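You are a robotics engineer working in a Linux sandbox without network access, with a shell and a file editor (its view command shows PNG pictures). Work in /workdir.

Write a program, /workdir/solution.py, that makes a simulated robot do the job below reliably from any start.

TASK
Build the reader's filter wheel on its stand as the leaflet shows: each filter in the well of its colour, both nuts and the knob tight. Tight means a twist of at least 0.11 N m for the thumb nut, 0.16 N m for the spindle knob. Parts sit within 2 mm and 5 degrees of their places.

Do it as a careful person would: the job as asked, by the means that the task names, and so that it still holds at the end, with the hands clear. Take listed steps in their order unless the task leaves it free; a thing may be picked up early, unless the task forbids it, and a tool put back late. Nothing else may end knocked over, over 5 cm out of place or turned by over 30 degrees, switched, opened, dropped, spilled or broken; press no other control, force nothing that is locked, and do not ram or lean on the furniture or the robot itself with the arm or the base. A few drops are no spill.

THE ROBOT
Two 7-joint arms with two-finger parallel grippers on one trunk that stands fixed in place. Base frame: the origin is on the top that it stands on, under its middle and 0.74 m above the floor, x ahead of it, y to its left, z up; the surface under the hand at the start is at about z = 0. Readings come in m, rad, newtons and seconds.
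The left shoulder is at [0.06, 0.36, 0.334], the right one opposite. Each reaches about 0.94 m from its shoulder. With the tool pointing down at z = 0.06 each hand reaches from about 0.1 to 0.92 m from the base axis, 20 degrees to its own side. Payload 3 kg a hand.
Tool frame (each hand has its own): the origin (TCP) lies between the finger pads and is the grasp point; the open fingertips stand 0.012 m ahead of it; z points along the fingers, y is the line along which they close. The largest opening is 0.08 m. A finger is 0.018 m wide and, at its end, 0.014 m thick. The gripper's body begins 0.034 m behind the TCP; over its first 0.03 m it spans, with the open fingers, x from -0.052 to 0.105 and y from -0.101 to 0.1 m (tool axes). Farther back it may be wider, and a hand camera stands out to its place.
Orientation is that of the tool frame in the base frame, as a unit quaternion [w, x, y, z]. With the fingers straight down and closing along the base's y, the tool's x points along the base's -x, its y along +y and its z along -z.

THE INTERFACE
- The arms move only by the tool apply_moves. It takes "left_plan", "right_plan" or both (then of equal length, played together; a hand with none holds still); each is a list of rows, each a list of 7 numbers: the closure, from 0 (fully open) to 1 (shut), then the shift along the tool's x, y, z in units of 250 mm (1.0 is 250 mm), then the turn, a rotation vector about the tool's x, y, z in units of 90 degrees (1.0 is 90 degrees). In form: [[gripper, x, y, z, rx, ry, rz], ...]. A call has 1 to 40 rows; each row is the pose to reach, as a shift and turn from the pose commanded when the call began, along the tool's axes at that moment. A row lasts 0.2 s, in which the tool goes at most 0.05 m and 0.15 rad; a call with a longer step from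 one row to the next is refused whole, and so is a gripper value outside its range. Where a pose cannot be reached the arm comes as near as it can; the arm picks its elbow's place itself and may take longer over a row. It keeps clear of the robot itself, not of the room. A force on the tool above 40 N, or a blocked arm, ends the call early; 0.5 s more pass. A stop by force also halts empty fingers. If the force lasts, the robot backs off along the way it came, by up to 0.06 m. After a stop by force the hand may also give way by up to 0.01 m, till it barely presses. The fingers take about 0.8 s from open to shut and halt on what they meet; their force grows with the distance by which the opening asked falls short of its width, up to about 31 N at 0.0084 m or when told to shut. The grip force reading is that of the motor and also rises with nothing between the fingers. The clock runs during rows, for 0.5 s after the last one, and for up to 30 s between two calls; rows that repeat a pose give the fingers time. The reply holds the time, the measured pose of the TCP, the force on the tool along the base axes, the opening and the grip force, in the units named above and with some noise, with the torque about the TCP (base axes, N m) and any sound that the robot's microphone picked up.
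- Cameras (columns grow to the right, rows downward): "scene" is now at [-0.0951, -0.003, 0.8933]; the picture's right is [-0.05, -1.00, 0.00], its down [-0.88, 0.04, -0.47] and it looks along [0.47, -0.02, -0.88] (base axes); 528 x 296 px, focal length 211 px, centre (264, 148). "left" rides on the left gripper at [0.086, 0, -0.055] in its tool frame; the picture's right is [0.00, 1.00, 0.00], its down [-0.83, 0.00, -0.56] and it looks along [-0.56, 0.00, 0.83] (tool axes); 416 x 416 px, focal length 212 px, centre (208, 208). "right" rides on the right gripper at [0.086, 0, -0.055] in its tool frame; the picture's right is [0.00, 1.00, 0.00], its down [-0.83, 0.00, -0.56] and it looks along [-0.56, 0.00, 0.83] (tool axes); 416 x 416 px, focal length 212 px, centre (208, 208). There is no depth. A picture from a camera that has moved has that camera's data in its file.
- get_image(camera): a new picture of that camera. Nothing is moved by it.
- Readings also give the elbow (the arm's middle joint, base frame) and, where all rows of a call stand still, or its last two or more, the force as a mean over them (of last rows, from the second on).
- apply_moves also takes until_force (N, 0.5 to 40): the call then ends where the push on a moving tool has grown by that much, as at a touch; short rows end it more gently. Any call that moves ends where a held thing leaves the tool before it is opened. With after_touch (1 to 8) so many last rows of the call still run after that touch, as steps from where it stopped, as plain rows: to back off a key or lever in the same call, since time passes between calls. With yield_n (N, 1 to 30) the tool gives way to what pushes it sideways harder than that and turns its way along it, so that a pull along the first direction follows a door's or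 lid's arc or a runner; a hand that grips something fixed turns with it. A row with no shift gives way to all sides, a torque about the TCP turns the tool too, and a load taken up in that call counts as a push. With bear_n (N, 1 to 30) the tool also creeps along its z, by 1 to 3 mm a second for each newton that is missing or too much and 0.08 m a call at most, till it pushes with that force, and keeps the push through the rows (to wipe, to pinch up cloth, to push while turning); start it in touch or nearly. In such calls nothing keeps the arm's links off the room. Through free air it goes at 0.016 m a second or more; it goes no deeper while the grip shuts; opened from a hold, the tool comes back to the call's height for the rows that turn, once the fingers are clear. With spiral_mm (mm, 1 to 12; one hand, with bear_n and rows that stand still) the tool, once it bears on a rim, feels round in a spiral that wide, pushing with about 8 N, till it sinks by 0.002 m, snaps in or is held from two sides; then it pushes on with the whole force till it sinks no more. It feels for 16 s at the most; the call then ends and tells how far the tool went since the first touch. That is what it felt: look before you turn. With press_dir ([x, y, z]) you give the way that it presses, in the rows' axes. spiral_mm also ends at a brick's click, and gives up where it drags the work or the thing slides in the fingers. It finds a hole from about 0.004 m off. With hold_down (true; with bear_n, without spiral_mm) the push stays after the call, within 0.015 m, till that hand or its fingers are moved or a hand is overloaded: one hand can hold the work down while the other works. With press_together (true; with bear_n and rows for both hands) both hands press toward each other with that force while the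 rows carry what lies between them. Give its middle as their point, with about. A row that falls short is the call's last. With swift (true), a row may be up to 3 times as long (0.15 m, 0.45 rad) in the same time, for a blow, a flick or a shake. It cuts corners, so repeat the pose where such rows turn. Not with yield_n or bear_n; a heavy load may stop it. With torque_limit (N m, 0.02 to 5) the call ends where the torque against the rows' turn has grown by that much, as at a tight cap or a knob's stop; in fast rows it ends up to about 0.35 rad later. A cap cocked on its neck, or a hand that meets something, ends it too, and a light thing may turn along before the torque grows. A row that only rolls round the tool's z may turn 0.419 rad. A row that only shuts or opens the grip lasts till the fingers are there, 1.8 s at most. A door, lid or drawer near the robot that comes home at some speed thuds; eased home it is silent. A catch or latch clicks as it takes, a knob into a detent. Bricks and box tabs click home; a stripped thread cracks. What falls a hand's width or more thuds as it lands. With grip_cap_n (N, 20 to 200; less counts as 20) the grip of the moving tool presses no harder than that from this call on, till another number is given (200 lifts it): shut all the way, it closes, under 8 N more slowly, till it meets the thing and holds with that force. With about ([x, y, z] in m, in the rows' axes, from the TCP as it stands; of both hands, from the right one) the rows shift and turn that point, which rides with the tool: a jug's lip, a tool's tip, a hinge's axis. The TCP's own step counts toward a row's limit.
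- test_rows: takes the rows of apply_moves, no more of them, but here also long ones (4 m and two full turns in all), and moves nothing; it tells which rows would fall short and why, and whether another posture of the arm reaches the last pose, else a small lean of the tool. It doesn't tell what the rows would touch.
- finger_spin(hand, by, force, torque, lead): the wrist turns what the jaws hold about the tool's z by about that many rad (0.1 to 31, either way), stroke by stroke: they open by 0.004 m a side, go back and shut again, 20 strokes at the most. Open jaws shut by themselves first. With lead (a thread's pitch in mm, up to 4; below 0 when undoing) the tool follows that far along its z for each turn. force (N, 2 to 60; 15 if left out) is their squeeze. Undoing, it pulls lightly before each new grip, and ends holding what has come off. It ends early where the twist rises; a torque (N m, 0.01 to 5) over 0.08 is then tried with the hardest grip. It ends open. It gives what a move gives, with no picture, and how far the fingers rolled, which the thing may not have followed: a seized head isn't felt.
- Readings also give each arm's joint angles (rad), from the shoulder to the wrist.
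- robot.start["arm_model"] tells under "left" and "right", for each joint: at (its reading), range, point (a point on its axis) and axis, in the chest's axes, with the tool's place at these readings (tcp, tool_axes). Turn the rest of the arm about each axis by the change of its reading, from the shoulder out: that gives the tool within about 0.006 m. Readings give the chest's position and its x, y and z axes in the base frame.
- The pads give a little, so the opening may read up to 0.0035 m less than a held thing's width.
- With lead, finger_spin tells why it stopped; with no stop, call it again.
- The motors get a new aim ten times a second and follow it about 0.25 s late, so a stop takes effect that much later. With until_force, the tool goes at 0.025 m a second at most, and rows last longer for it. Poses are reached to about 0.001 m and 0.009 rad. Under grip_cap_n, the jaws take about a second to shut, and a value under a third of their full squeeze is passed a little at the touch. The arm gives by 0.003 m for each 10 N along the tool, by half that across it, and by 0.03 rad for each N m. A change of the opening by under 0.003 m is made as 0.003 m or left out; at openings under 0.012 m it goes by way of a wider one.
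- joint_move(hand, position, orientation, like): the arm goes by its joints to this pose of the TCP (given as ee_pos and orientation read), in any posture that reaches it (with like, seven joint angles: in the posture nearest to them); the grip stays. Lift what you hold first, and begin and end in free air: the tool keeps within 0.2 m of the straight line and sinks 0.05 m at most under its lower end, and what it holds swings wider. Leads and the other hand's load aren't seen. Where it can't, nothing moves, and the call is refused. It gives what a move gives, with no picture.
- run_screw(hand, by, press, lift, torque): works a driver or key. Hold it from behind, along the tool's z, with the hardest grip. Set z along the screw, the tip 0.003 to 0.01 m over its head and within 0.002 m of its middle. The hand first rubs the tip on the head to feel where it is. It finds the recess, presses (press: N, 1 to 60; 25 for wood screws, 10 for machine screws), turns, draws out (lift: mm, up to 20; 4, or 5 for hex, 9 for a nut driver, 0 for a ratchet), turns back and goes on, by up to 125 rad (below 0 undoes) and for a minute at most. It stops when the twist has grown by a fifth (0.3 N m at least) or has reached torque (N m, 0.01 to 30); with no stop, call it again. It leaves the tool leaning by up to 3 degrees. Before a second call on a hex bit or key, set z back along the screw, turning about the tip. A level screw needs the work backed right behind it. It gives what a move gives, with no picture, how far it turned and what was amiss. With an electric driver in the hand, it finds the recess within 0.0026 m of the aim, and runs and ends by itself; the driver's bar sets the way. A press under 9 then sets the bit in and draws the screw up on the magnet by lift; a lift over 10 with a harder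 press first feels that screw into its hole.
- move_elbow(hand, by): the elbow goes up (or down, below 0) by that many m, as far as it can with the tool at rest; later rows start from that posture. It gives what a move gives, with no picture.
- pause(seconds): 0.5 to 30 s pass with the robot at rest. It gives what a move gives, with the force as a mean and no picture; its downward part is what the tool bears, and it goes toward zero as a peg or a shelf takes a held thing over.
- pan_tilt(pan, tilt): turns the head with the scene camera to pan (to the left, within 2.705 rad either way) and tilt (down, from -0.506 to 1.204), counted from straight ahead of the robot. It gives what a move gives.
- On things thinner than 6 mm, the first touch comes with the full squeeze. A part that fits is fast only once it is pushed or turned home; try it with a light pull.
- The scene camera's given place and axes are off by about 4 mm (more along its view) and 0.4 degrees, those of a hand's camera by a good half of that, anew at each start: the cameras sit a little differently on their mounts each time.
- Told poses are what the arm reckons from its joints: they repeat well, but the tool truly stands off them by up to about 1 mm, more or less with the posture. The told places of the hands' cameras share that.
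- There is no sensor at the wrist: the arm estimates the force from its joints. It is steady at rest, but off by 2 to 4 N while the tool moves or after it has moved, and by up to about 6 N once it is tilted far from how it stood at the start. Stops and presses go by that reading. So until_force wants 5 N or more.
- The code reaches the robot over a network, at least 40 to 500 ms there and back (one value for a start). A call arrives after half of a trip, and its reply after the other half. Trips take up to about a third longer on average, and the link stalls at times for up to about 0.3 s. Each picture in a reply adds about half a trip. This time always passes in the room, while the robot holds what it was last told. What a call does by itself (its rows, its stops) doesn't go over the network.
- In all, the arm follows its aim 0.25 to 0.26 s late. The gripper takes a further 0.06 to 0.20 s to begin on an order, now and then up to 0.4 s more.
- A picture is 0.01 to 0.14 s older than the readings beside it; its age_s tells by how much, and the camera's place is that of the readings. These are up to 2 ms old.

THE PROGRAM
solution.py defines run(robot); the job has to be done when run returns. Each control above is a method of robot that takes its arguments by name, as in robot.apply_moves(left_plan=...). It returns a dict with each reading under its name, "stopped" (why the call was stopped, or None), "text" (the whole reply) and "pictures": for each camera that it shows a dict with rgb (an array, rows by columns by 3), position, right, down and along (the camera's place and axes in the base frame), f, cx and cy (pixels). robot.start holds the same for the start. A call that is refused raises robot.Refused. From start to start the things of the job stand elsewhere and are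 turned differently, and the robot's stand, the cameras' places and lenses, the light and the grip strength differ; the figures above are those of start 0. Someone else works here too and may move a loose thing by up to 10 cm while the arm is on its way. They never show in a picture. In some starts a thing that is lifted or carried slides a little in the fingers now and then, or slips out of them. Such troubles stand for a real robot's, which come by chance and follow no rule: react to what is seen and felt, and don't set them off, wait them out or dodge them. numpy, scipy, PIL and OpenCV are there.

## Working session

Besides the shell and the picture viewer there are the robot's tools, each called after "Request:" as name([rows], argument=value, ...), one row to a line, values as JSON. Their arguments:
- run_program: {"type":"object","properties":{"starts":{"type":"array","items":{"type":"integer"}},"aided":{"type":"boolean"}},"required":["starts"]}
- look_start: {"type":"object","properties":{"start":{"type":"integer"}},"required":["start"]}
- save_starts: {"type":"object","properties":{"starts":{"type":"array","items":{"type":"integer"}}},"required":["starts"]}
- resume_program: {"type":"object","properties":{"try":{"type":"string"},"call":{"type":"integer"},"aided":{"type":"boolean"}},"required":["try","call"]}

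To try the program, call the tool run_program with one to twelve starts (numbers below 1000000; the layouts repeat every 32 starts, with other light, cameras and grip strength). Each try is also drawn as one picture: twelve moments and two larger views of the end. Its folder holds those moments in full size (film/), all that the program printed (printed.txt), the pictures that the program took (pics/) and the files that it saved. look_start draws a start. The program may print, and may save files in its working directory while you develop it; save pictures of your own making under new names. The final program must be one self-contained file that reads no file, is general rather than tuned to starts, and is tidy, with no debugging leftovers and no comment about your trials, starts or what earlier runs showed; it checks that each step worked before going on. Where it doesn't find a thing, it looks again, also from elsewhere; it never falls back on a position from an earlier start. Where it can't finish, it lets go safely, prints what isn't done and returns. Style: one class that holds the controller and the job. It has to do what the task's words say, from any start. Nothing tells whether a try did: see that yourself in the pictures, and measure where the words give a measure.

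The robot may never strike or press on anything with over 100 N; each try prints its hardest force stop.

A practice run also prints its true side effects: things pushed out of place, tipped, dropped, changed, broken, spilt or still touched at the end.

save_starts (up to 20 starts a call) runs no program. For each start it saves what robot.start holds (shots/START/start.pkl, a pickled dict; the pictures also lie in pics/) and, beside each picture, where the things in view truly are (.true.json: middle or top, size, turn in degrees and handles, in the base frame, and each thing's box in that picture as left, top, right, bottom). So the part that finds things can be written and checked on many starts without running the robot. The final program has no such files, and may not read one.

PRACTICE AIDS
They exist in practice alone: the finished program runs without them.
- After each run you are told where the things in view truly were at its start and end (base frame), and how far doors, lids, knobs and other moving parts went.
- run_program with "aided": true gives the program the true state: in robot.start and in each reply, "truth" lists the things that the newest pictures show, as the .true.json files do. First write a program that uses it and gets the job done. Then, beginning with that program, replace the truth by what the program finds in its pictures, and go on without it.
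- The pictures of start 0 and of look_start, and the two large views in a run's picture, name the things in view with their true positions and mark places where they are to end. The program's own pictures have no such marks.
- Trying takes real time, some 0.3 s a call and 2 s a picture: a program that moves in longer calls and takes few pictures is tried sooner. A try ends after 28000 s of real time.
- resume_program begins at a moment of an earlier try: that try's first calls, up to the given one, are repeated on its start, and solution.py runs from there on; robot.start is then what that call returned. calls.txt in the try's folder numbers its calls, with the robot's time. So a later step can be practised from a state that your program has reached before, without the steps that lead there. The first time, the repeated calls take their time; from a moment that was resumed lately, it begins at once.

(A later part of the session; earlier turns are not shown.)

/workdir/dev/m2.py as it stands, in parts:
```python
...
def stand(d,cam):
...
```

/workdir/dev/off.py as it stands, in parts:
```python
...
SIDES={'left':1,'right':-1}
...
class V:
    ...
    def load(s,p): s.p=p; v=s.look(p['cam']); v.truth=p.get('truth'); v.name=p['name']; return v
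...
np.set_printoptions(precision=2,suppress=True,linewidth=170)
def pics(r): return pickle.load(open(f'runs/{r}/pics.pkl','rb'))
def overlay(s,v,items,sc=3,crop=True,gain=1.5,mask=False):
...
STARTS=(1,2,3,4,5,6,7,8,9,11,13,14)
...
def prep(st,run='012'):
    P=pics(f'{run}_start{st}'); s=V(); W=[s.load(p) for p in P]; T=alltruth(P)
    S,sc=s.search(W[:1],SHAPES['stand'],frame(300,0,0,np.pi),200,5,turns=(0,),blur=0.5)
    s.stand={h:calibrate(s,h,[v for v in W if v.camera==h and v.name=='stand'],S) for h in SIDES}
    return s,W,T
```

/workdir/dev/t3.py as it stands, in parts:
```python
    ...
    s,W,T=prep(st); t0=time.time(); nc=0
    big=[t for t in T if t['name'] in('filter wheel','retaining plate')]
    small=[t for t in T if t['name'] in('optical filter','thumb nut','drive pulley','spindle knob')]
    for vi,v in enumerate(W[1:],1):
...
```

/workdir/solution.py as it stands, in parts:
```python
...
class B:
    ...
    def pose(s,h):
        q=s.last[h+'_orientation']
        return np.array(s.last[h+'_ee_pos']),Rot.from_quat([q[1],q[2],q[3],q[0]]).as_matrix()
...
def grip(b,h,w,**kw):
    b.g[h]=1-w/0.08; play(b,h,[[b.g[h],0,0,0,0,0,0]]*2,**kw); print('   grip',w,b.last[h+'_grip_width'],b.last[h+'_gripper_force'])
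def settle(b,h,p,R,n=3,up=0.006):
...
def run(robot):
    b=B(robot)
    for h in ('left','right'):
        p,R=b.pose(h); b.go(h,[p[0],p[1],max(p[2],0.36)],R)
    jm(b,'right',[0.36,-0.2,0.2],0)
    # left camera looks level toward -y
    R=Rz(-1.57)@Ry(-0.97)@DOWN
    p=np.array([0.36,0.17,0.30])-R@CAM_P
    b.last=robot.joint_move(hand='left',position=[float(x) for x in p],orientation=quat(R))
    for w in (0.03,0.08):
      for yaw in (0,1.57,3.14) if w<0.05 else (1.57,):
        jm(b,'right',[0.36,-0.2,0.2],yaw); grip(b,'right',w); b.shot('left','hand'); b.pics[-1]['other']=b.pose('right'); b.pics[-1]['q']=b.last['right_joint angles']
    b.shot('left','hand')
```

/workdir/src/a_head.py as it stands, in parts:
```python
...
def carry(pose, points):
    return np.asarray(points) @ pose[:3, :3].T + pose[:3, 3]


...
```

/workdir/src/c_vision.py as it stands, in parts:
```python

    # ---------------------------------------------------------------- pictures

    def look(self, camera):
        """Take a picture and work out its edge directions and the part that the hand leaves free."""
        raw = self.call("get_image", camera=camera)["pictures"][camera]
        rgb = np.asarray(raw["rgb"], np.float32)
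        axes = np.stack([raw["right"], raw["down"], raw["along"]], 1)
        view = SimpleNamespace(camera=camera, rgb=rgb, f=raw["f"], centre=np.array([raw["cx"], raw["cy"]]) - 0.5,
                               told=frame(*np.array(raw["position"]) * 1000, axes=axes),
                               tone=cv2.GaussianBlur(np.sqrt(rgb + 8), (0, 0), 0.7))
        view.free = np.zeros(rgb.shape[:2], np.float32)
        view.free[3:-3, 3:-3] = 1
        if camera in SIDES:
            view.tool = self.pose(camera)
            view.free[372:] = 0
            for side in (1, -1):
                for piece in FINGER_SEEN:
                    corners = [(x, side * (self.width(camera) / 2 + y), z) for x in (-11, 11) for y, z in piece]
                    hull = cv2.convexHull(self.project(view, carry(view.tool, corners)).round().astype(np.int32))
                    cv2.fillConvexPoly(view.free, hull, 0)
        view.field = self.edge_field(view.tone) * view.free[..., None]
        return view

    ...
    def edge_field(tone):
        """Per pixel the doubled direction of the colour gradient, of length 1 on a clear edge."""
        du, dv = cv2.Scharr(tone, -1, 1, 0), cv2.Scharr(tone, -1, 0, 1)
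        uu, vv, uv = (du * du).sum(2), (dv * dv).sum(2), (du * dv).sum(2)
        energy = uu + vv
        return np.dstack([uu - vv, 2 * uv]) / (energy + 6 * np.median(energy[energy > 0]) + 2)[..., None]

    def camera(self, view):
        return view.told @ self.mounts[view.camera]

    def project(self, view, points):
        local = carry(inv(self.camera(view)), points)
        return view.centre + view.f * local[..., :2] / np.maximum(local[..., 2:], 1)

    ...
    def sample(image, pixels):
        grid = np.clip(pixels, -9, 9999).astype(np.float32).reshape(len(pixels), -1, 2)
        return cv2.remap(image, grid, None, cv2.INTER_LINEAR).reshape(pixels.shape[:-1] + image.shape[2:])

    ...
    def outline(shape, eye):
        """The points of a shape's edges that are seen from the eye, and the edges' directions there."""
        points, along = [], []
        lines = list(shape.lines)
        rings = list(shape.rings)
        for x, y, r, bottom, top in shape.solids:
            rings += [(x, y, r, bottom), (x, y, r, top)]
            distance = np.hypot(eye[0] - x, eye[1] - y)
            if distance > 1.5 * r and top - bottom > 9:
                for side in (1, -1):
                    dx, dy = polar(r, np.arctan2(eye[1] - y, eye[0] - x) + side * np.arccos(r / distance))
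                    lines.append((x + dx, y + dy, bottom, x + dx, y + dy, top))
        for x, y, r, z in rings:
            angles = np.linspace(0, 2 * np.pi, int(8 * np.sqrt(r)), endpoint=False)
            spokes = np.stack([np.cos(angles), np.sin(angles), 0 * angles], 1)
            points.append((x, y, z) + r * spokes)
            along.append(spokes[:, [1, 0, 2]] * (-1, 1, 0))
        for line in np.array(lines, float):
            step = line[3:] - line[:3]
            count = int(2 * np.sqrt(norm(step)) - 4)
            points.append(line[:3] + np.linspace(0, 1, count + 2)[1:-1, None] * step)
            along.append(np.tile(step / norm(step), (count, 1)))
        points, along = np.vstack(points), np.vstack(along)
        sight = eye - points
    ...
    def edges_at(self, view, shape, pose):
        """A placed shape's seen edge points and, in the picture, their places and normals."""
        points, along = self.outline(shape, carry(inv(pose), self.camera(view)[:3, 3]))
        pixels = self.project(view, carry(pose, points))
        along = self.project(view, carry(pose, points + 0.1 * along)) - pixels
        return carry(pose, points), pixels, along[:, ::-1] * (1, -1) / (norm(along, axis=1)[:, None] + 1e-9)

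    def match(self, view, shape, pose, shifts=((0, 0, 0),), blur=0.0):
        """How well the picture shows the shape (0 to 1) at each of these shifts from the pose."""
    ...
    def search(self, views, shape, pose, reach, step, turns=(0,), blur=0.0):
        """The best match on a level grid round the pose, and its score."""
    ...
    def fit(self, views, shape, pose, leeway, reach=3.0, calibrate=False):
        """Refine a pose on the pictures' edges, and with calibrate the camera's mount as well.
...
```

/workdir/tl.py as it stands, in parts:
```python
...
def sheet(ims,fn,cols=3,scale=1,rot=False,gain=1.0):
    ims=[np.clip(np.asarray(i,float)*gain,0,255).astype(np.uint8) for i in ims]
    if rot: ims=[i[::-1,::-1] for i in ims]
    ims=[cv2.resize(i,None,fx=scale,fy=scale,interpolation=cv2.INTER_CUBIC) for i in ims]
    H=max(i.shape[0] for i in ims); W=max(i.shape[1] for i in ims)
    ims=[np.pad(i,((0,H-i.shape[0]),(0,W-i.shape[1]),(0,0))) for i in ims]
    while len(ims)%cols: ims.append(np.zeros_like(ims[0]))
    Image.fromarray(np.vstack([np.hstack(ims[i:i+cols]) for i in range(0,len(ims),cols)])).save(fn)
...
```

View /workdir/v/a.png

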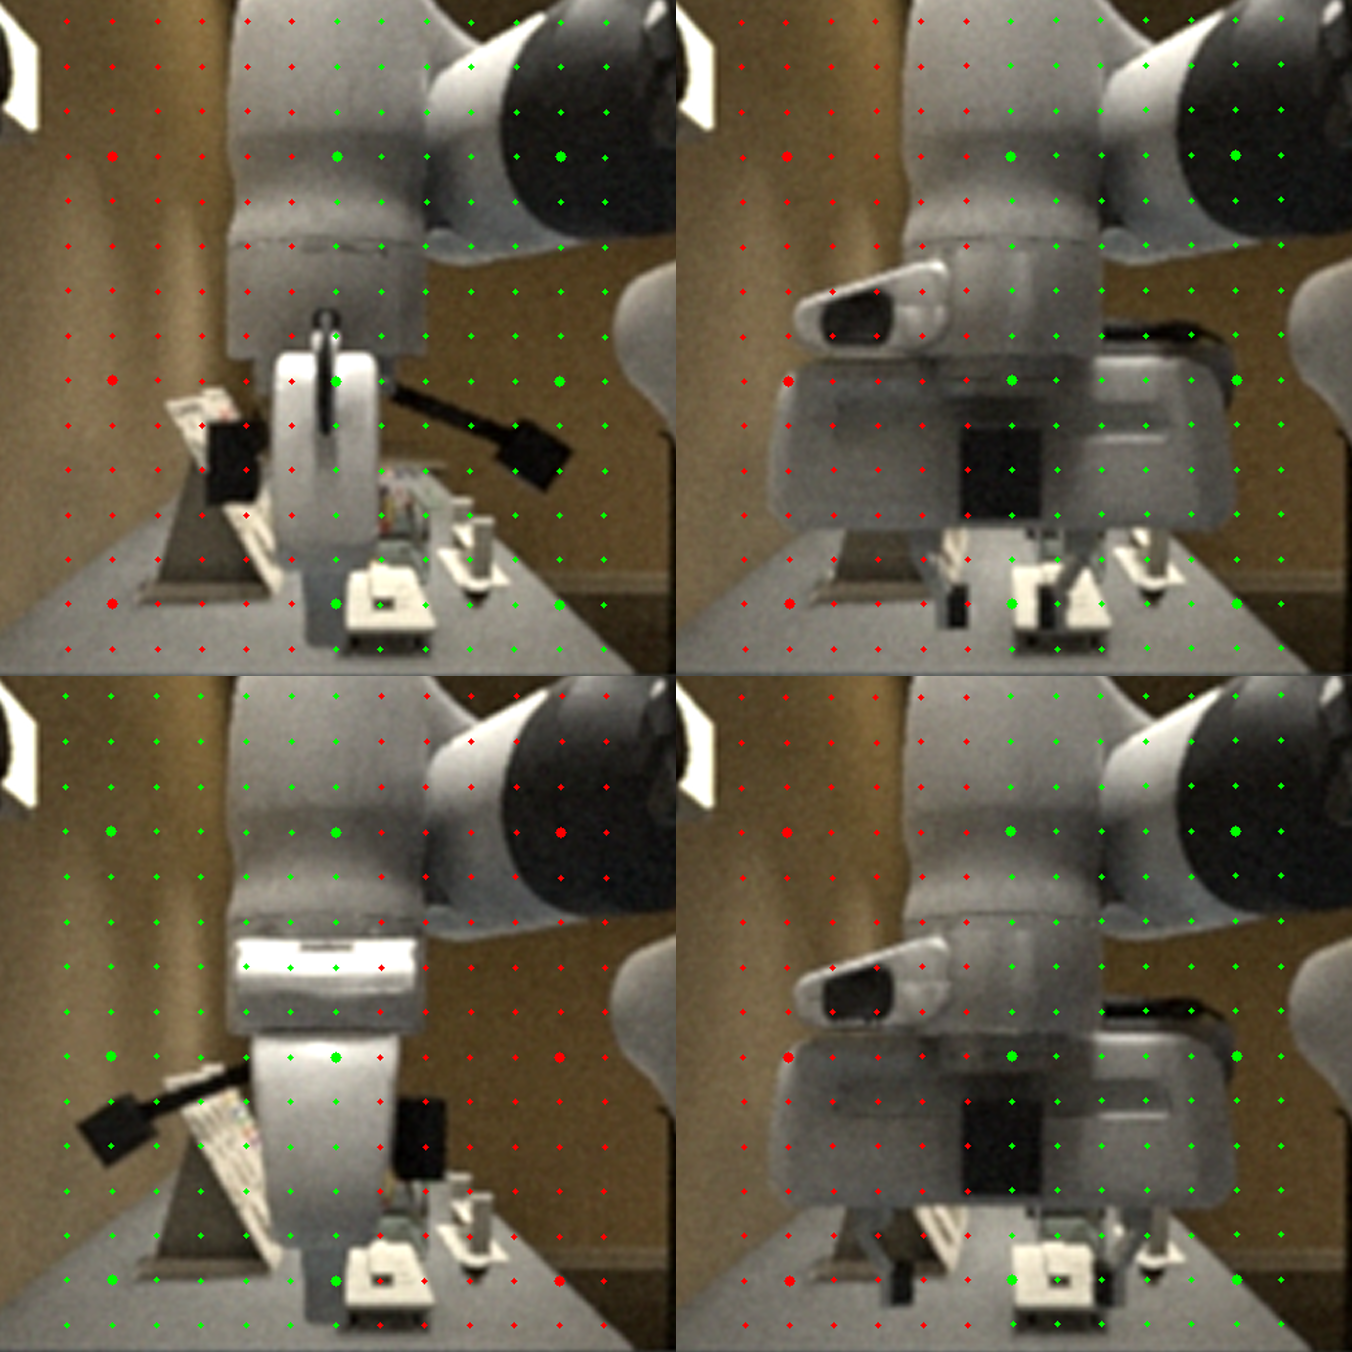

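```bash
cd /workdir; cat dev/t4.py; echo ----; cat dev/t5.py; echo; head -40 runs/012_start1/calls.txt | cut -c1-200; cat dev/p10.py
```

```text
import pickle,numpy as np,cv2
from PIL import Image
rec=pickle.load(open('/workdir/dev/rec.pkl','rb'))
np.set_printoptions(precision=2,suppress=True,linewidth=170)
def chroma(c):
    c=np.asarray(c,float)+6; c=c/c.sum(); return np.array([c[0]-(c[1]+c[2])/2,(c[1]-c[2])*0.866])
im=np.full((700,2100,3),255,np.uint8)
for r in rec:
    if r['true'] and r['sc'][r['true']]>0.55:
        for j,c in enumerate((chroma(r['rim']),chroma(r['rim']/(r['bg']+6)*np.mean(r['bg'])*[0.85,1,1.12]),chroma(r['mid']))):
            p=(int(j*700+280+c[0]*520),int(380-c[1]*520)); col=tuple(int(x) for x in np.clip(r['rim']*1.0/max(r['rim'])*200,0,255))
            if r['true']=='filter': cv2.circle(im,p,3,col,-1)
            elif r['true']=='nut': cv2.circle(im,p,3,(0,0,0),1)
            elif r['true']=='knob': cv2.drawMarker(im,p,(0,0,0),0,5)
            else: cv2.drawMarker(im,p,(0,120,200),1,5)
Image.fromarray(im).save('v/a.png')
F=sorted([r for r in rec if not r['true'] and r['nearbig']>85 and r['sc'][r['k']]>0.55],key=lambda r:-r['sc'][r['k']])
for r in F[:40]: print(r['st'],r['vi'],r['k'],round(r['sc'][r['k']],2),r['xy'].round(),int(r['dist']),int(r['ang']),r['rim'].round(),r['bg'].round())
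----
exec(open('dev/off.py').read())
s,W,T=prep(8)
def box(x0,x1,y0,y1,z0,z1):
    L=[]
    for z in (z0,z1): L+=[(x0,y0,z,x1,y0,z),(x1,y0,z,x1,y1,z),(x1,y1,z,x0,y1,z),(x0,y1,z,x0,y0,z)]
    return L+[(x,y,z0,x,y,z1) for x in (x0,x1) for y in (y0,y1)]
M=Shape([(0,0,42,0,45),(60,-360,72,0,140),(60,360,72,0,140)],[],box(-30,60,-22,22,70,110))
ims=[]
for i in (3,4,5,6,12,13):
    v=W[i]; im=overlay(s,v,[(M,frame())],sc=4,crop=False,gain=2.2); ims.append(im[100:900,330:1330])
sheet(ims,'v/a.png',cols=2)

1 1.1 s apply_moves
2 2.0 s apply_moves
3 4.0 s joint_move
4 6.0 s joint_move
5 7.3 s pan_tilt
6 7.6 s get_image
7 9.2 s joint_move
8 9.4 s get_image
9 11.9 s joint_move
10 12.1 s get_image
11 17.1 s joint_move
12 17.4 s get_image
13 20.2 s joint_move
14 20.4 s get_image
15 23.0 s joint_move
16 23.2 s get_image
17 26.1 s joint_move
18 26.3 s get_image
19 28.8 s joint_move
20 29.0 s get_image
21 31.3 s joint_move
22 31.5 s get_image
23 34.1 s joint_move
24 34.3 s get_image
25 37.6 s joint_move
26 39.1 s joint_move
27 39.3 s get_image
28 44.6 s joint_move
29 44.8 s get_image
30 47.5 s joint_move
31 47.8 s get_image
32 50.5 s joint_move
33 50.7 s get_image
34 53.3 s joint_move
35 53.5 s get_image
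36 56.0 s joint_move
37 56.2 s get_image
38 58.6 s joint_move
39 58.9 s get_image
40 62.4 s joint_move
def run(robot):
    b=B(robot)
    for h in ('left','right'):
        p,R=b.pose(h); b.go(h,[p[0],p[1],max(p[2],0.36)],R)
    order=('left','right') if b.pose('left')[0][1]<-b.pose('right')[0][1] else ('right','left')
    for h in order: jm(b,h,[0.45,0.36 if h=='left' else -0.36,0.34],0)
    b.last=robot.pan_tilt(pan=0,tilt=1.12); b.shot('scene','scene')
    T=b.pics[-1]['truth']+robot.start['truth']
    def view(h,x,y,z,yaw,name):
        try: jm(b,h,[x,y,z],yaw); b.shot(h,name)
        except Exception as e: print('skip',h,x,y,z,yaw,e)
    for v in ((0.40,-0.38,0.22,0),(0.38,-0.02,0.22,0),(0.26,-0.03,0.22,3.14),(0.42,-0.40,0.22,3.14)): view('right',*v,'survey')
    T=[t for p in b.pics for t in p['truth']]+T
    H=[t for t in T if t['name']=='filter holder'][0]['centre']; S=np.array([H[0]+0.025,H[1]+0.225,0])
    for h,sg in (('right',1),('left',-1)):
        if h=='left':
            for v in ((0.42,0.36,0.22,0),(0.42,0.36,0.22,-3.14)): view('left',*v,'survey')
        for yaw,dx,dy,z in ((3.6,0,0,0.16),(2.4,0.04,0.05,0.14),(1.2,-0.03,0,0.2),(0.2,0.04,-0.05,0.14),(-0.8,0,0,0.16)):
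            p=S+Rz(sg*yaw)@[dx,dy,z]; view(h,*p,sg*yaw,'stand')
        jm(b,h,[0.45,-0.36*sg,0.34],0)
```

```bash
cd /workdir; cat > dev/t7.py <<'E'
exec(open('dev/off.py').read())
def chroma(c):
    c=np.asarray(c,float); c=c/c.sum(); return np.array([c[0]-(c[1]+c[2])/2,(c[1]-c[2])*0.866])
rec=pickle.load(open('dev/rec.pkl','rb'))
im=np.full((700,2100,3),255,np.uint8); out=[]
for st in STARTS:
    s,W,T=prep(st)
    tab={}
    for h in SIDES:
        a=np.linspace(0,6.28,200); pts=carry(s.stand[h],np.c_[135*np.cos(a),135*np.sin(a),0*a]); L=[]
        for v in W:
            if v.camera==h and v.name=='stand':
                px=s.project(v,pts)[None]; c=s.sample(v.rgb,px)[0][s.sample(v.free,px)[0]>.99]+6; L.append(c/c.mean(1)[:,None])
        tab[h]=np.median(np.vstack(L),0)
    print(st,tab)
    for r in rec:
        if r['st']==st and r['true']=='filter' and r['sc']['filter']>0.55 and r['dist']<400:
            v=W[r['vi']]; eye=s.camera(v)[:3,3]; az=np.arctan2(*(eye[:2]-r['xy'])[::-1])
            a=np.linspace(0,6.28,32,endpoint=False); b=az+np.linspace(-1,1,16)
            def col(pts):
                px=s.project(v,pts+np.r_[r['xy'],0])[None]; f=s.sample(v.free,px)[0]>0.99
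                return np.median(s.sample(v.rgb,px)[0][f],0)+6 if f.any() else np.ones(3)
            top=col(np.c_[11*np.cos(a),11*np.sin(a),0*a+14]); side=col(np.c_[12.5*np.cos(b),12.5*np.sin(b),0*b+8]); g=[0.85,1,1.12]/tab[v.camera]
            both=col(np.r_[np.c_[11*np.cos(a),11*np.sin(a),0*a+14],np.c_[12.5*np.cos(b),12.5*np.sin(b),0*b+8]])
            C=[chroma(top*g),chroma(side*g)]; C.append(max(C,key=norm)); out.append((st,r['txy'],C,r['ang']))
            for j,c in enumerate(C):
                cv2.circle(im,(int(j*700+280+c[0]*520),int(380-c[1]*520)),2,tuple(int(x) for x in top/max(top)*200),-1)
pickle.dump(out,open('dev/col.pkl','wb'))
sheet([im],'v/a.png',cols=1)
E
python3 dev/t7.py
```

```text
1 {'left': array([0.98, 1.01, 1.01], dtype=float32), 'right': array([0.99, 1.  , 1.01], dtype=float32)}
2 {'left': array([0.96, 1.02, 1.03], dtype=float32), 'right': array([0.94, 1.02, 1.04], dtype=float32)}
3 {'left': array([0.96, 1.02, 1.02], dtype=float32), 'right': array([0.97, 1.02, 1.01], dtype=float32)}
4 {'left': array([0.89, 0.99, 1.12], dtype=float32), 'right': array([0.89, 0.99, 1.12], dtype=float32)}
5 {'left': array([0.92, 1.02, 1.06], dtype=float32), 'right': array([0.9 , 1.03, 1.07], dtype=float32)}
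6 {'left': array([0.95, 1.01, 1.04], dtype=float32), 'right': array([0.94, 1.01, 1.05], dtype=float32)}
7 {'left': array([0.95, 1.02, 1.03], dtype=float32), 'right': array([0.95, 1.01, 1.03], dtype=float32)}
8 {'left': array([0.96, 1.02, 1.02], dtype=float32), 'right': array([0.95, 1.01, 1.04], dtype=float32)}
9 {'left': array([0.93, 1.02, 1.05], dtype=float32), 'right': array([1., 1., 1.], dtype=float32)}
11 {'left': array([0.92, 1.02, 1.05], dtype=float32), 'right': array([0.94, 1.02, 1.05], dtype=float32)}
13 {'left': array([0.93, 1.03, 1.04], dtype=float32), 'right': array([0.95, 1.03, 1.03], dtype=float32)}
14 {'left': array([0.96, 1.01, 1.03], dtype=float32), 'right': array([0.98, 1.01, 1.01], dtype=float32)}
```

View /workdir/v/a.png

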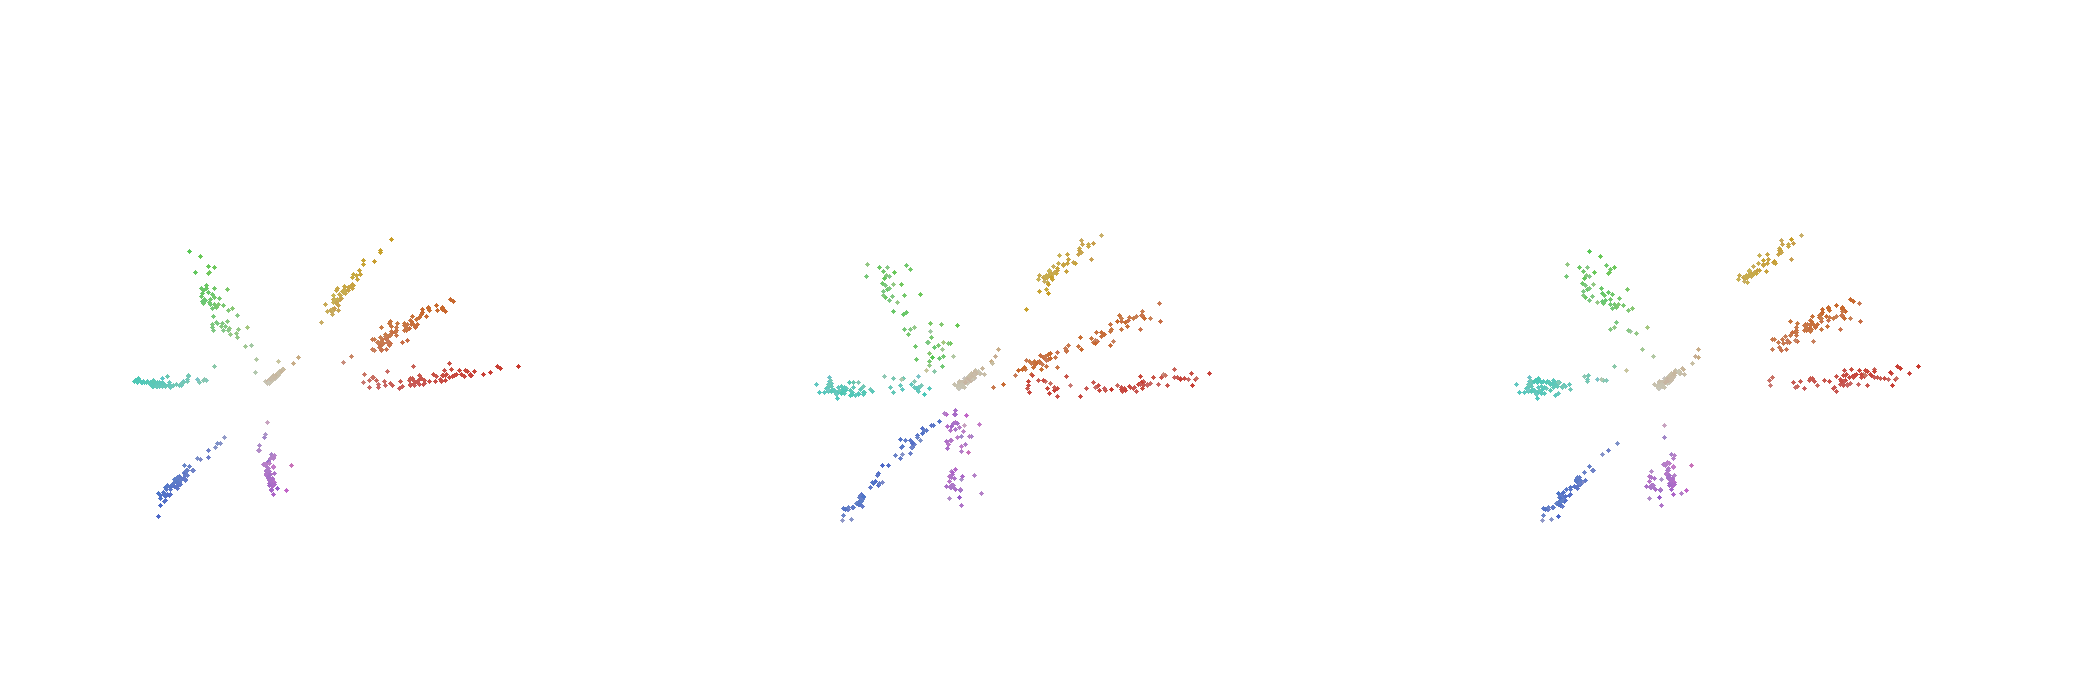

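```bash
cd /workdir; df -h . | tail -1; cat > src/a_head.py <<'E'
"""Build the plate reader's filter wheel on its stand, in the order of the leaflet.

Lengths are in mm and angles in rad; poses are 4 x 4 matrices in the base frame.
Things are found by matching the edges of their known shapes in the pictures.
"""
from collections import namedtuple
from types import SimpleNamespace

import cv2
import numpy as np
from scipy.spatial.transform import Rotation

inv, norm = np.linalg.inv, np.linalg.norm


class Setback(Exception):
    """The step at hand has to be begun again."""


class Failure(Exception):
    """The job cannot go on."""


# -------------------------------------------------------------------- geometry

def turn(axis, angle):
    """Rotation matrices about the x (0), y (1) or z (2) axis."""
    angle = np.asarray(angle, float)
    i, j = (axis + 1) % 3, (axis + 2) % 3
    out = np.zeros(angle.shape + (3, 3))
    out[..., axis, axis] = 1
    out[..., i, i] = out[..., j, j] = np.cos(angle)
    out[..., j, i], out[..., i, j] = np.sin(angle), -np.sin(angle)
    return out


def frame(x=0.0, y=0.0, z=0.0, yaw=0.0, axes=None):
    pose = np.eye(4)
    pose[:3, :3] = turn(2, yaw) if axes is None else axes
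    pose[:3, 3] = x, y, z
    return pose


def pointing_down(x, y, z, yaw=0.0, lean=0.0):
    """A tool pose with the fingers down, leaning about the line along which they close."""
    return frame(x, y, z, axes=turn(2, yaw) @ turn(1, np.pi + lean))


def drawn_back(tool, height):
    """The tool's pose after it has gone back along its fingers to this height."""
    return tool @ frame(z=(height - tool[2, 3]) / tool[2, 2])


def carry(pose, points):
    return np.asarray(points) @ pose[:3, :3].T + pose[:3, 3]


def yaw_of(pose):
    return np.arctan2(-pose[0, 1], pose[1, 1])


def wrap(angle, period=2 * np.pi):
    return (angle + period / 2) % period - period / 2


def polar(radius, angle):
    return radius * np.cos(angle), radius * np.sin(angle)


def circle(radius, z, count):
    return np.stack([*polar(radius, np.arange(count) * 2 * np.pi / count), np.full(count, z)], 1)


def gap(a, b):
    """Distance between two poses as seen from above."""
    return norm(a[:2, 3] - b[:2, 3])


def difference(a, b):
    """The shift and the rotation vector that lead from pose a to pose b, in a's axes."""
    change = inv(a) @ b
    return np.r_[change[:3, 3], Rotation.from_matrix(change[:3, :3]).as_rotvec()]


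def square(half_x, half_y, z):
    corners = [(half_x, half_y, z), (-half_x, half_y, z), (-half_x, -half_y, z), (half_x, -half_y, z)]
    return [(*corners[k - 1], *corners[k]) for k in range(4)]


def block(pose, half_x, half_y, bottom, top, r=0):
    """An obstacle: a box in the pose's axes, grown sideways by r."""
    return inv(pose @ frame(z=(bottom + top) / 2)), np.array([half_x, half_y, (top - bottom) / 2]), r


def posts(solids):
    return [block(frame(x, y), 0, 0, bottom, top, r) for x, y, r, bottom, top in solids]


def clearance(balls, blocks):
    """The least distance from the blocks for each set of balls (x, y, z, r)."""
    least = np.full(balls.shape[:-2], np.inf)
    for inverse, half, r in blocks:
        out = np.maximum(abs(carry(inverse, balls[..., :3])) - half, 0)
        side = np.maximum(np.hypot(out[..., 0], out[..., 1]) - r, 0)
        least = np.minimum(least, (np.hypot(side, out[..., 2]) - balls[..., 3]).min(-1))
    return least


def placed_balls(poses, balls):
    centres = balls[:, :3] @ poses[:, :3, :3].transpose(0, 2, 1) + poses[:, None, :3, 3]
    return np.dstack([centres, np.tile(balls[:, 3], (len(poses), 1))])


# -------------------------------------------------------------------- the robot

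SIDES = {"left": 1, "right": -1}
OTHER = {"left": "right", "right": "left"}
SHOULDERS = {hand: np.array([60, 360 * side, 334.2]) for hand, side in SIDES.items()}
SIGNS = {"left": np.array([-1, 1, -1, 1, -1, 1, -1]), "right": np.ones(7)}
LOWEST = np.array([-2.862, -1.728, -2.862, 0.105, -2.862, -0.576, -3.648])
HIGHEST = np.array([2.862, 1.728, 2.862, 3.037, 2.862, 3.124, 2.077])
UPPER_ARM, FOREARM, WRIST = np.array([(82.5, 0, 316), (-82.5, 0, 384), (-88, 0, 207)])
SWINGS = np.tile(np.arange(-31, 32) * 0.1, 2)
BRANCHES = np.repeat([1, -1], len(SWINGS) // 2)
PARKED = {hand: pointing_down(440, 370 * side, 370) for hand, side in SIDES.items()}
TRUNK = [block(frame(-5, 0), 0, 0, 0, 48, 52), block(frame(-10, 0), 70, 15, 80, 120, 12),
         block(frame(-80, 0), 15, 15, 0, 1000, 30)] + [
    piece for x, y, _ in SHOULDERS.values() for piece in (
        block(frame(x, y), 0, 0, 0, 140, 74), block(frame(x - 80, y), 80, 74, 0, 140),
        block(frame(x - 30, y), 115, 85, 0, 15, 10), block(frame(x, y), 0, 0, 140, 400, 85))]

# What the hand's camera sees of each finger: outlines of (distance outward from the pad, z).
FINGER_SEEN = (((-1, 13), (15, 13), (-1, -9), (17, -9)), ((3, -8), (17, -4), (17, -30), (40, -30)))
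MOUNT_LEEWAY = (2.5, 2.5, 3.5, 0.005, 0.005, 0.005)


def hand_balls(opening):
    """Balls (x, y, z, r) in the tool's frame that cover the fingers, the palm, the camera and the flange."""
    fingers = [(x, side * (opening / 2 + y), z, 4) for x in (-5, 5) for side in (1, -1)
               for y, z in ((4, 8), (10, 8), (10, -4), (16, -13), (22, -22), (22, -31))]
    palm = [(x, y, -40, 6) for x in (-15, 15) for y in np.linspace(-97, 97, 23)]
    palm += [(0, y, z, r) for y in np.linspace(-80, 80, 9) for z, r in ((-55, 21), (-85, 27))]
    rest = [(91, 0, -66, 23), (55, 0, -82, 12), (-38, 0, -62, 23), (0, 0, -140, 47), (0, 0, -200, 50),
            (20, -72, -132, 26), (-20, -72, -132, 26)]
    return np.array(fingers + palm + rest)


def forward(hand, joints):
    """For each row of joint angles the tool's pose, and balls that cover the arm's links."""
    q = (np.atleast_2d(joints) * SIGNS[hand]).T
    upper = turn(2, q[0]) @ turn(1, q[1]) @ turn(2, q[2])
    fore = upper @ turn(1, q[3])
    twisted = fore @ turn(2, q[4])
    last = twisted @ turn(1, q[5])
    elbow = SHOULDERS[hand] + upper @ UPPER_ARM
    wrist = elbow + fore @ FOREARM
    tools = np.tile(np.eye(4), (q.shape[1], 1, 1))
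    tools[:, :3, :3], tools[:, :3, 3] = last @ turn(2, q[6]), wrist + last @ WRIST
    balls = [(elbow + upper @ (-82.5, 0, -80), 60), (wrist, 55)]
    balls += [(elbow + upper @ (0, y, 0), 60) for y in (50, -50)]
    balls += [(wrist - fore @ (0, 0, z), 58) for z in (110, 200, 290)]
    balls += [(wrist + twisted @ (0, y, z), 48) for y in (72, -72) for z in (0, -80)]
    return tools, np.stack([np.c_[centre, np.full(len(centre), r)] for centre, r in balls], 1)


def inverse(hand, tool):
    """Joint angles for the tool's pose, one row for each of SWINGS and BRANCHES; NaN where there are none."""
    outward = tool[:3, 3] - SHOULDERS[hand]
    q7 = np.arctan2(outward[1], outward[0]) - yaw_of(tool) + SWINGS
    last = tool[:3, :3] @ turn(2, -q7)
    reach = np.einsum("nji,nj->ni", last, outward - last @ WRIST)
    a, b = norm(UPPER_ARM), norm(FOREARM)
    with np.errstate(invalid="ignore"):
        q4 = (np.arccos(((reach ** 2).sum(1) - a * a - b * b) / (2 * a * b))
              + np.arcsin(UPPER_ARM[0] / a) - np.arcsin(FOREARM[0] / b))
        span = turn(1, -q4) @ UPPER_ARM + FOREARM
        q6 = np.arctan2(-reach[:, 0], reach[:, 2]) + BRANCHES * np.arccos(span[:, 2] / norm(reach[:, ::2], axis=1))
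        bent = np.einsum("nij,nj->ni", turn(1, q6), reach)
        q5 = np.arctan2(0, span[:, 0]) - np.arctan2(bent[:, 1], bent[:, 0])
        upper = last @ turn(1, -q6) @ turn(2, -q5) @ turn(1, -q4)
        sign = np.where(upper[:, 2, 0] < 0, 1, -1)
        joints = np.stack([np.arctan2(sign * upper[:, 1, 2], sign * upper[:, 0, 2]), sign * np.arccos(upper[:, 2, 2]),
                           np.arctan2(sign * upper[:, 2, 1], -sign * upper[:, 2, 0]), q4, q5, q6, q7], 1)
        middle = (LOWEST + HIGHEST) / 2
        return middle + wrap(joints * SIGNS[hand] - middle)


def slack(joints):
    """How far the nearest joint is from the end of its range."""
    return np.nan_to_num(np.minimum(joints - LOWEST, HIGHEST - joints).min(-1))


# -------------------------------------------------------------------- the work

# A shape has upright cylinders (x, y, r, bottom, top), level circles (x, y, r, z) and lines (from, to).
# Screens are cylinders that only hide it.
Shape = namedtuple("Shape", "solids rings lines screens", defaults=([], [], [], []))

# The wheel's x axis runs through its index hole, and the stand's through its red pin.
HUES = {"red": 1, "orange": 22, "yellow": 53, "green": 131, "teal": 182, "blue": 225, "violet": 263}
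WELLS = {colour: frame(yaw=np.radians(22.5 + 45 * k)) @ frame(52) for k, colour in enumerate([*HUES, "white"])}
STUDS = ((0, 63), (0, -63))
SPINDLE = [(0, 0, 5, 28, 74.5), (0, 0, 3, 74.5, 87)]
STUD_HOLES = Shape(rings=[(*at, 2.9, 2) for at in STUDS])
SHAPES = {
    "stand": Shape([(0, 0, 38, 8, 28), (31, 0, 2.4, 28, 39.5)] + SPINDLE,
                   [(x, y, 4, 9.5) for x in (-76, 76) for y in (-76, 76)], square(85, 85, 7.5)),
    "tray": Shape(lines=square(50, 95, 6)),
    "leaflet": Shape(lines=[(0, -210, 2, 0, 210, 2), (0, -210, 2, 88, -210, 178), (0, 210, 2, 88, 210, 178)]),
    "wheel": Shape([(0, 0, 72, 0, 8), (0, 0, 18, 8, 33)] + [(*at, 2.5, 8, 31) for at in STUDS],
                   [(*at[:2, 3], 16.7, 8) for at in WELLS.values()] + [(0, 0, 5.15, 34), (31, 0, 2.85, 8)]),
    "plate": Shape([(0, 0, 72, 0, 2.5), (0, 0, 24, 2.5, 15)],
                   [(*at[:2, 3], 9.5, 2) for at in WELLS.values()] + STUD_HOLES.rings),
    "filter": Shape([(0, 0, 12.5, 0, 14)], [(0, 0, 9.6, 14)]),
    "nut": Shape([(0, 0, 10, 3, 14)], [(0, 0, 2.9, 14)]),
    "pulley": Shape([(0, 0, 21.3, 0, 14)], [(0, 0, 5.6, 14)]),
    "knob": Shape([(0, 0, 16, 4, 17)], [(0, 0, 13, 19)]),
}

# radius and top: its size. grip and width: the TCP's height over its underside, and its width there.
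# entry: the height of its underside where it first meets the assembly. ways: in how many turns it fits.
# pitch and torque: its thread, and the twist to which it is tightened.
Part = namedtuple("Part", "radius top grip width entry ways pitch torque", defaults=(24, 0, 0))
PARTS = {
    "wheel": Part(72, 34, 30, 36, 88, 1),
    "plate": Part(72, 15, 16, 48, 63, 2),
    "filter": Part(12.5, 14, 19.5, 25, 40),
    "nut": Part(10, 14, 16.5, 20, 61, pitch=0.8, torque=0.15),
    "pulley": Part(21.3, 14, 14.5, 43, 88),
    "knob": Part(16, 19, 17, 32, 88, pitch=1.0, torque=0.22),
}
DISCS = ("wheel", "plate")
THREAD_TURNS = 6

# The steps of the leaflet; a seat is the part's pose in the frame of the stand.
Step = namedtuple("Step", "name kind seat colour", defaults=(None,))
STEPS = [
    Step("wheel", "wheel", frame(z=28)),
    *[Step(f"{colour} filter", "filter", frame(z=31) @ WELLS[colour], colour)
      for colour in ("teal", "blue", "violet", "white", "red", "orange", "yellow", "green")],
    Step("retaining plate", "plate", frame(z=45)),
    *[Step(f"thumb nut {k + 1}", "nut", frame(*at, 48)) for k, at in enumerate(STUDS)],
    Step("drive pulley", "pulley", frame(z=62)),
    Step("spindle knob", "knob", frame(z=76.5)),
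]

TRAVEL_HEIGHT = 130
ATTEMPTS = 12
# Tool poses (x, y, z, yaw) from which a hand's camera sees the stand, relative to it.
STAND_VIEWS = ((0, 0, 160, -0.8), (40, -50, 140, 0.2), (-30, 0, 200, 1.2), (40, 50, 140, 2.4), (0, 0, 160, 3.6))
# Tool poses (x, y, yaw) from which the bench is seen at first, and those used where a part is missing.
FIRST_VIEWS = {"right": ((260, -30, np.pi), (420, -400, np.pi), (400, -380, 0), (380, -20, 0)),
               "left": ((420, 360, -np.pi), (420, 360, 0))}
MORE_VIEWS = [(x, y, yaw) for x in (220, 420) for y in (-450, -200, 0, 200, 450) for yaw in (-1.6, 1.6)]


def moved(items, pose):
    """Cylinders or circles, set down at a level pose."""
    return [(*carry(pose, (x, y, 0))[:2], r, *np.add(heights, pose[2, 3])) for x, y, r, *heights in items]


def colour_of(tint):
    if abs(tint) < 0.11:
        return "white"
    return min(HUES, key=lambda name: abs(wrap(np.angle(tint) - np.radians(HUES[name]))))
E
cat > src/b_arm.py <<'E'


class Builder:
    """The controller and the job."""

    def __init__(self, robot):
        self.robot = robot
        self.state = dict(robot.start)
        self.opening = {hand: 80 for hand in SIDES}
        self.hand = "right"     # the hand at work; the other one is parked
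        self.held = None        # the part in it, with its pose in the tool's frame
        self.mounts = {camera: np.eye(4) for camera in ("scene", *SIDES)}
        self.balance = {}       # each hand camera's colour gains
        self.stands = {}        # the stand's pose as each hand sees it
        self.wheel_play = 0.0   # how far the wheel is turned against the stand
        self.room = [block(frame(700), 300, 700, 0, 280)]   # until the leaflet is found, all that it may fill
        self.floors = []        # low, flat things on which a part may lie
        self.loose = []         # the parts seen lying about
        self.done = []

    # ---------------------------------------------------------------- moves

    def call(self, control, **arguments):
        reply = getattr(self.robot, control)(**arguments)
        self.state.update(reply)
        return reply

    def pose(self, hand):
        w, *xyz = self.state[f"{hand}_orientation"]
        return frame(*np.multiply(self.state[f"{hand}_ee_pos"], 1000), axes=Rotation.from_quat([*xyz, w]).as_matrix())

    def joints(self, hand):
        return np.array(self.state[f"{hand}_joint angles"])

    def width(self, hand):
        return 1000 * self.state[f"{hand}_grip_width"]

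    def plan_of(self, changes, openings=None):
        """The rows for shifts and turns of the tool, as the robot takes them."""
        openings = np.full(len(changes), self.opening[self.hand]) if openings is None else np.array(openings)
        rows = np.c_[1 - openings / 80, changes[:, :3] / 250, changes[:, 3:] / (np.pi / 2)]
        return {f"{self.hand}_plan": rows.tolist()}

    def play(self, changes, openings=None, **options):
        """Run rows, and tell why they were stopped, if they were."""
        return self.call("apply_moves", **self.plan_of(changes, openings), **options)["stopped"]

    def move(self, goal):
        """Go in a straight line through free air, easing in at the end."""
        whole = difference(self.pose(self.hand), goal)
        count = int(max(norm(whole[:3]) / 30, norm(whole[3:]) / 0.09)) + 1
        stopped = self.play(np.outer(np.sin(np.arange(1, count + 1) / count * np.pi / 2), whole))
        self.check_hold()
        if stopped:
            raise Setback(stopped)

    def feel(self, goal, stride=2.5):
        """Go slowly in a straight line, as far as the goal or the first touch."""
        whole = difference(self.pose(self.hand), goal)
        count = min(int(max(norm(whole[:3]) / stride, norm(whole[3:]) / 0.05)) + 1, 40)
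        self.play(np.outer(np.arange(1, count + 1) / count, whole), until_force=15)
        self.check_hold()

    def rise(self, height=TRAVEL_HEIGHT):
        tool = self.pose(self.hand)
        if tool[2, 3] < height - 10:
            self.move(drawn_back(tool, height))

    def grip(self, opening):
        self.opening[self.hand] = opening
        self.play(np.zeros((2, 6)))

    def check_hold(self):
        if self.held and self.width(self.hand) < PARTS[self.held.kind].width - 5:
            self.held = None
            self.opening[self.hand] = 40
            raise Setback("it slipped out of the fingers")

    # ---------------------------------------------------------------- planning

    def fitted(self, pose):
        """The shape of all that sits on the stand so far, set down at a pose."""
        return Shape(*[[item for step in self.done for item in moved(SHAPES[step.kind][k], pose @ step.seat)]
                       for k in (0, 1)])

    def fixtures(self):
        """The obstacles that stay where they are."""
        blocks = TRUNK + self.room + self.floors
        for stand in list(self.stands.values())[:1]:
            blocks += posts(moved(SHAPES["stand"].solids, stand) + self.fitted(stand).solids)
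        return blocks

    def obstacles(self):
        return self.fixtures() + posts([s for t in self.loose for s in moved(SHAPES[t.kind].solids, t.pose)])

    @staticmethod
    def arm_blocks(hand, joints):
        tools, balls = forward(hand, joints)
        return posts([(x, y, r, z - r, z + r) for x, y, z, r in balls[0]]) + [block(tools[0], 0, 0, -250, 12, 108)]

    @staticmethod
    def nearest_posture(hand, tool, like=None):
        """The joint angles for a pose that are nearest to the given ones, or that leave the arm untwisted."""
        joints = inverse(hand, tool)
        cost = abs(SWINGS) + (BRANCHES < 0) if like is None else norm(joints - like, axis=1)
        cost = np.where(slack(joints) > 0.12, cost, np.inf)
        return joints[cost.argmin()] if np.isfinite(cost.min()) else None

    def rank(self, hand, tools, opening, height):
        """The ways (cost, hand, tool pose, joint angles at the height) to reach one of the poses from above."""
        lines = np.array([[drawn_back(tool, z) for z in np.linspace(tool[2, 3], height, 4)] for tool in tools])
        balls = placed_balls(lines.reshape(-1, 4, 4), hand_balls(opening))
        parked = self.arm_blocks(OTHER[hand], self.nearest_posture(OTHER[hand], PARKED[OTHER[hand]]))
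        room = clearance(balls.reshape(len(tools), -1, 4), self.obstacles() + parked)
        ways = []
        for line, free in zip(lines[room > 1.5], room[room > 1.5]):
            joints = np.stack([inverse(hand, line[0]), inverse(hand, line[-1])], 1)
            margin = slack(joints).min(1)
            fine = margin > 0.12
            if not fine.any():
                continue
            joints = joints[fine]
            links = forward(hand, joints.reshape(-1, 7))[1].reshape(len(joints), -1, 4)
            elbow_room = np.minimum(clearance(links, TRUNK + self.room + parked), links[..., 2].min(1) - 90)
            cost = (abs(SWINGS[fine]) + (BRANCHES[fine] < 0) + 8 * np.maximum(0.3 - margin[fine], 0)
                    + 0.08 * np.maximum(50 - elbow_room, 0) + 100 * (elbow_room < 8)
                    + 0.15 * abs(joints[:, 1] - self.joints(hand)).max(1) + 0.5 * (hand != self.hand)
                    + 0.2 * max(20 - free, 0) + 10 / min(free, 20))
            if cost.min() < 100:
                ways.append((cost.min(), hand, line[0], joints[cost.argmin(), 1]))
        return ways

    def go_over(self, choices, opening, height=TRAVEL_HEIGHT):
        """Bring a hand over the best of some tool poses and return that pose, or None if none can be had.

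        choices lists (hand, tool poses). Its other hand is parked first.
        """
        ways = [way for hand, tools in choices for way in self.rank(hand, tools, opening, height)]
        for _, hand, tool, joints in sorted(ways, key=lambda way: way[0])[:8]:
            if hand != self.hand:
                self.park()
                self.hand = hand
            if self.travel(joints):
                way_down = np.outer(np.linspace(0.2, 1, 5), difference(self.pose(hand), tool))
                if tool[2, 3] == height or "fall short" not in self.call("test_rows", **self.plan_of(way_down))["text"]:
                    return tool
        return None

    def is_clear(self, start, end):
        """Whether the arm, with what it holds, gets from one posture to the other without touching anything."""
        hand = self.hand
        tools, links = forward(hand, np.linspace(start, end, 8 + int(10 * abs(end - start).max())))
        balls = hand_balls(self.width(hand))
        if self.held:
            rim = np.vstack([circle(PARTS[self.held.kind].radius * k - 8, 8, 16) for k in (1, 0.6)])
            balls = np.vstack([balls, np.c_[carry(self.held.grasp, rim), np.full(len(rim), 8)]])
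        balls = np.hstack([links, placed_balls(tools, balls)])
        free = clearance(balls, self.fixtures() + self.arm_blocks(OTHER[hand], self.joints(OTHER[hand])))
        places = tools[:, :3, 3]
        stray = norm(places[:, None] - np.linspace(places[0], places[-1], 20), axis=2).min(1)
        return (free.min() > min(20, free[0] - 2, free[-1] - 2) and stray.max() < 190
                and places[:, 2].min() > min(places[0, 2], places[-1, 2]) - 35)

    def travel(self, goal):
        """Go by the joints to a posture, by way of higher ones where need be. Tells whether there was a way."""
        hand = self.hand
        start = self.joints(hand)
        up, down = [self.nearest_posture(hand, frame(z=110) @ forward(hand, q)[0][0], q) for q in (start, goal)]
        middle = self.nearest_posture(hand, pointing_down(360, 180 * SIDES[hand], 340))
        middle[6] = (start[6] + goal[6]) / 2
        for stops in ([], [up], [down], [up, down], [middle], [up, middle], [middle, down], [up, middle, down]):
            path = [start, *stops, goal]
            if any(q is None for q in path) or not all(map(self.is_clear, path, path[1:])):
                continue
            for joints in path[1:]:
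                tool = forward(hand, joints)[0][0]
                *xyz, w = Rotation.from_matrix(tool[:3, :3]).as_quat().tolist()
                try:
                    reply = self.call("joint_move", hand=hand, position=(tool[:3, 3] / 1000).tolist(),
                                      orientation=[w, *xyz], like=joints.tolist())
                except self.robot.Refused:
                    return False
                self.check_hold()
                if reply["stopped"]:
                    raise Setback(reply["stopped"])
            return True
        return False

    def park(self):
        self.rise()
        goal = self.nearest_posture(self.hand, PARKED[self.hand])
        if abs(goal - self.joints(self.hand)).max() > 0.1 and not self.travel(goal):
            self.rise(300)
            if not self.travel(goal):
                raise Failure(f"the {self.hand} arm finds no way to its resting place")
E
python3 - <<'E'
import re
s=open('/workdir/src/c_vision.py').read()
s=s.replace("for x, y, r, bottom, top in shape.solids:\n            first","for x, y, r, bottom, top in shape.solids + shape.screens:\n            first")
s=s.replace("""            angles = np.linspace(0, 2 * np.pi, int(8 * np.sqrt(r)), endpoint=False)
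            spokes = np.stack([np.cos(angles), np.sin(angles), 0 * angles], 1)
""","""            spokes = circle(1, 0, int(8 * np.sqrt(r)))
""")
open('/workdir/src/c_vision.py','w').write(s)
E
cat > src/d_find.py <<'E'

    def colours_at(self, view, points):
        """The colours of those points that the picture shows."""
        pixels = self.project(view, points)[None]
        return self.sample(view.rgb, pixels)[self.sample(view.free, pixels) > 0.99] + 6

    def tint(self, view, points):
        """The hue and saturation at some points, as the angle and size of a complex number."""
        colours = self.colours_at(view, points)
        if len(colours) < len(points) / 3:
            return 0j
        colour = np.median(colours, 0) * self.balance[view.camera]
        return colour @ np.exp(2j * np.pi * np.arange(3) / 3) / colour.sum()

    def circles(self, view, radii, z, step):
        """The places where the picture shows a level circle with one of these radii at this height."""
        eye = self.camera(view)[:3, 3]
        steps = np.arange(-1, 1, step / (1.6 * eye[2])) * 1.6 * eye[2]
        ground = np.stack(np.meshgrid(eye[0] + steps, eye[1] + steps, z, indexing="ij"), -1)[:, :, 0]
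        pixels = self.project(view, ground)
        free = (self.sample(view.free, pixels) > 0.99).astype(np.float32)
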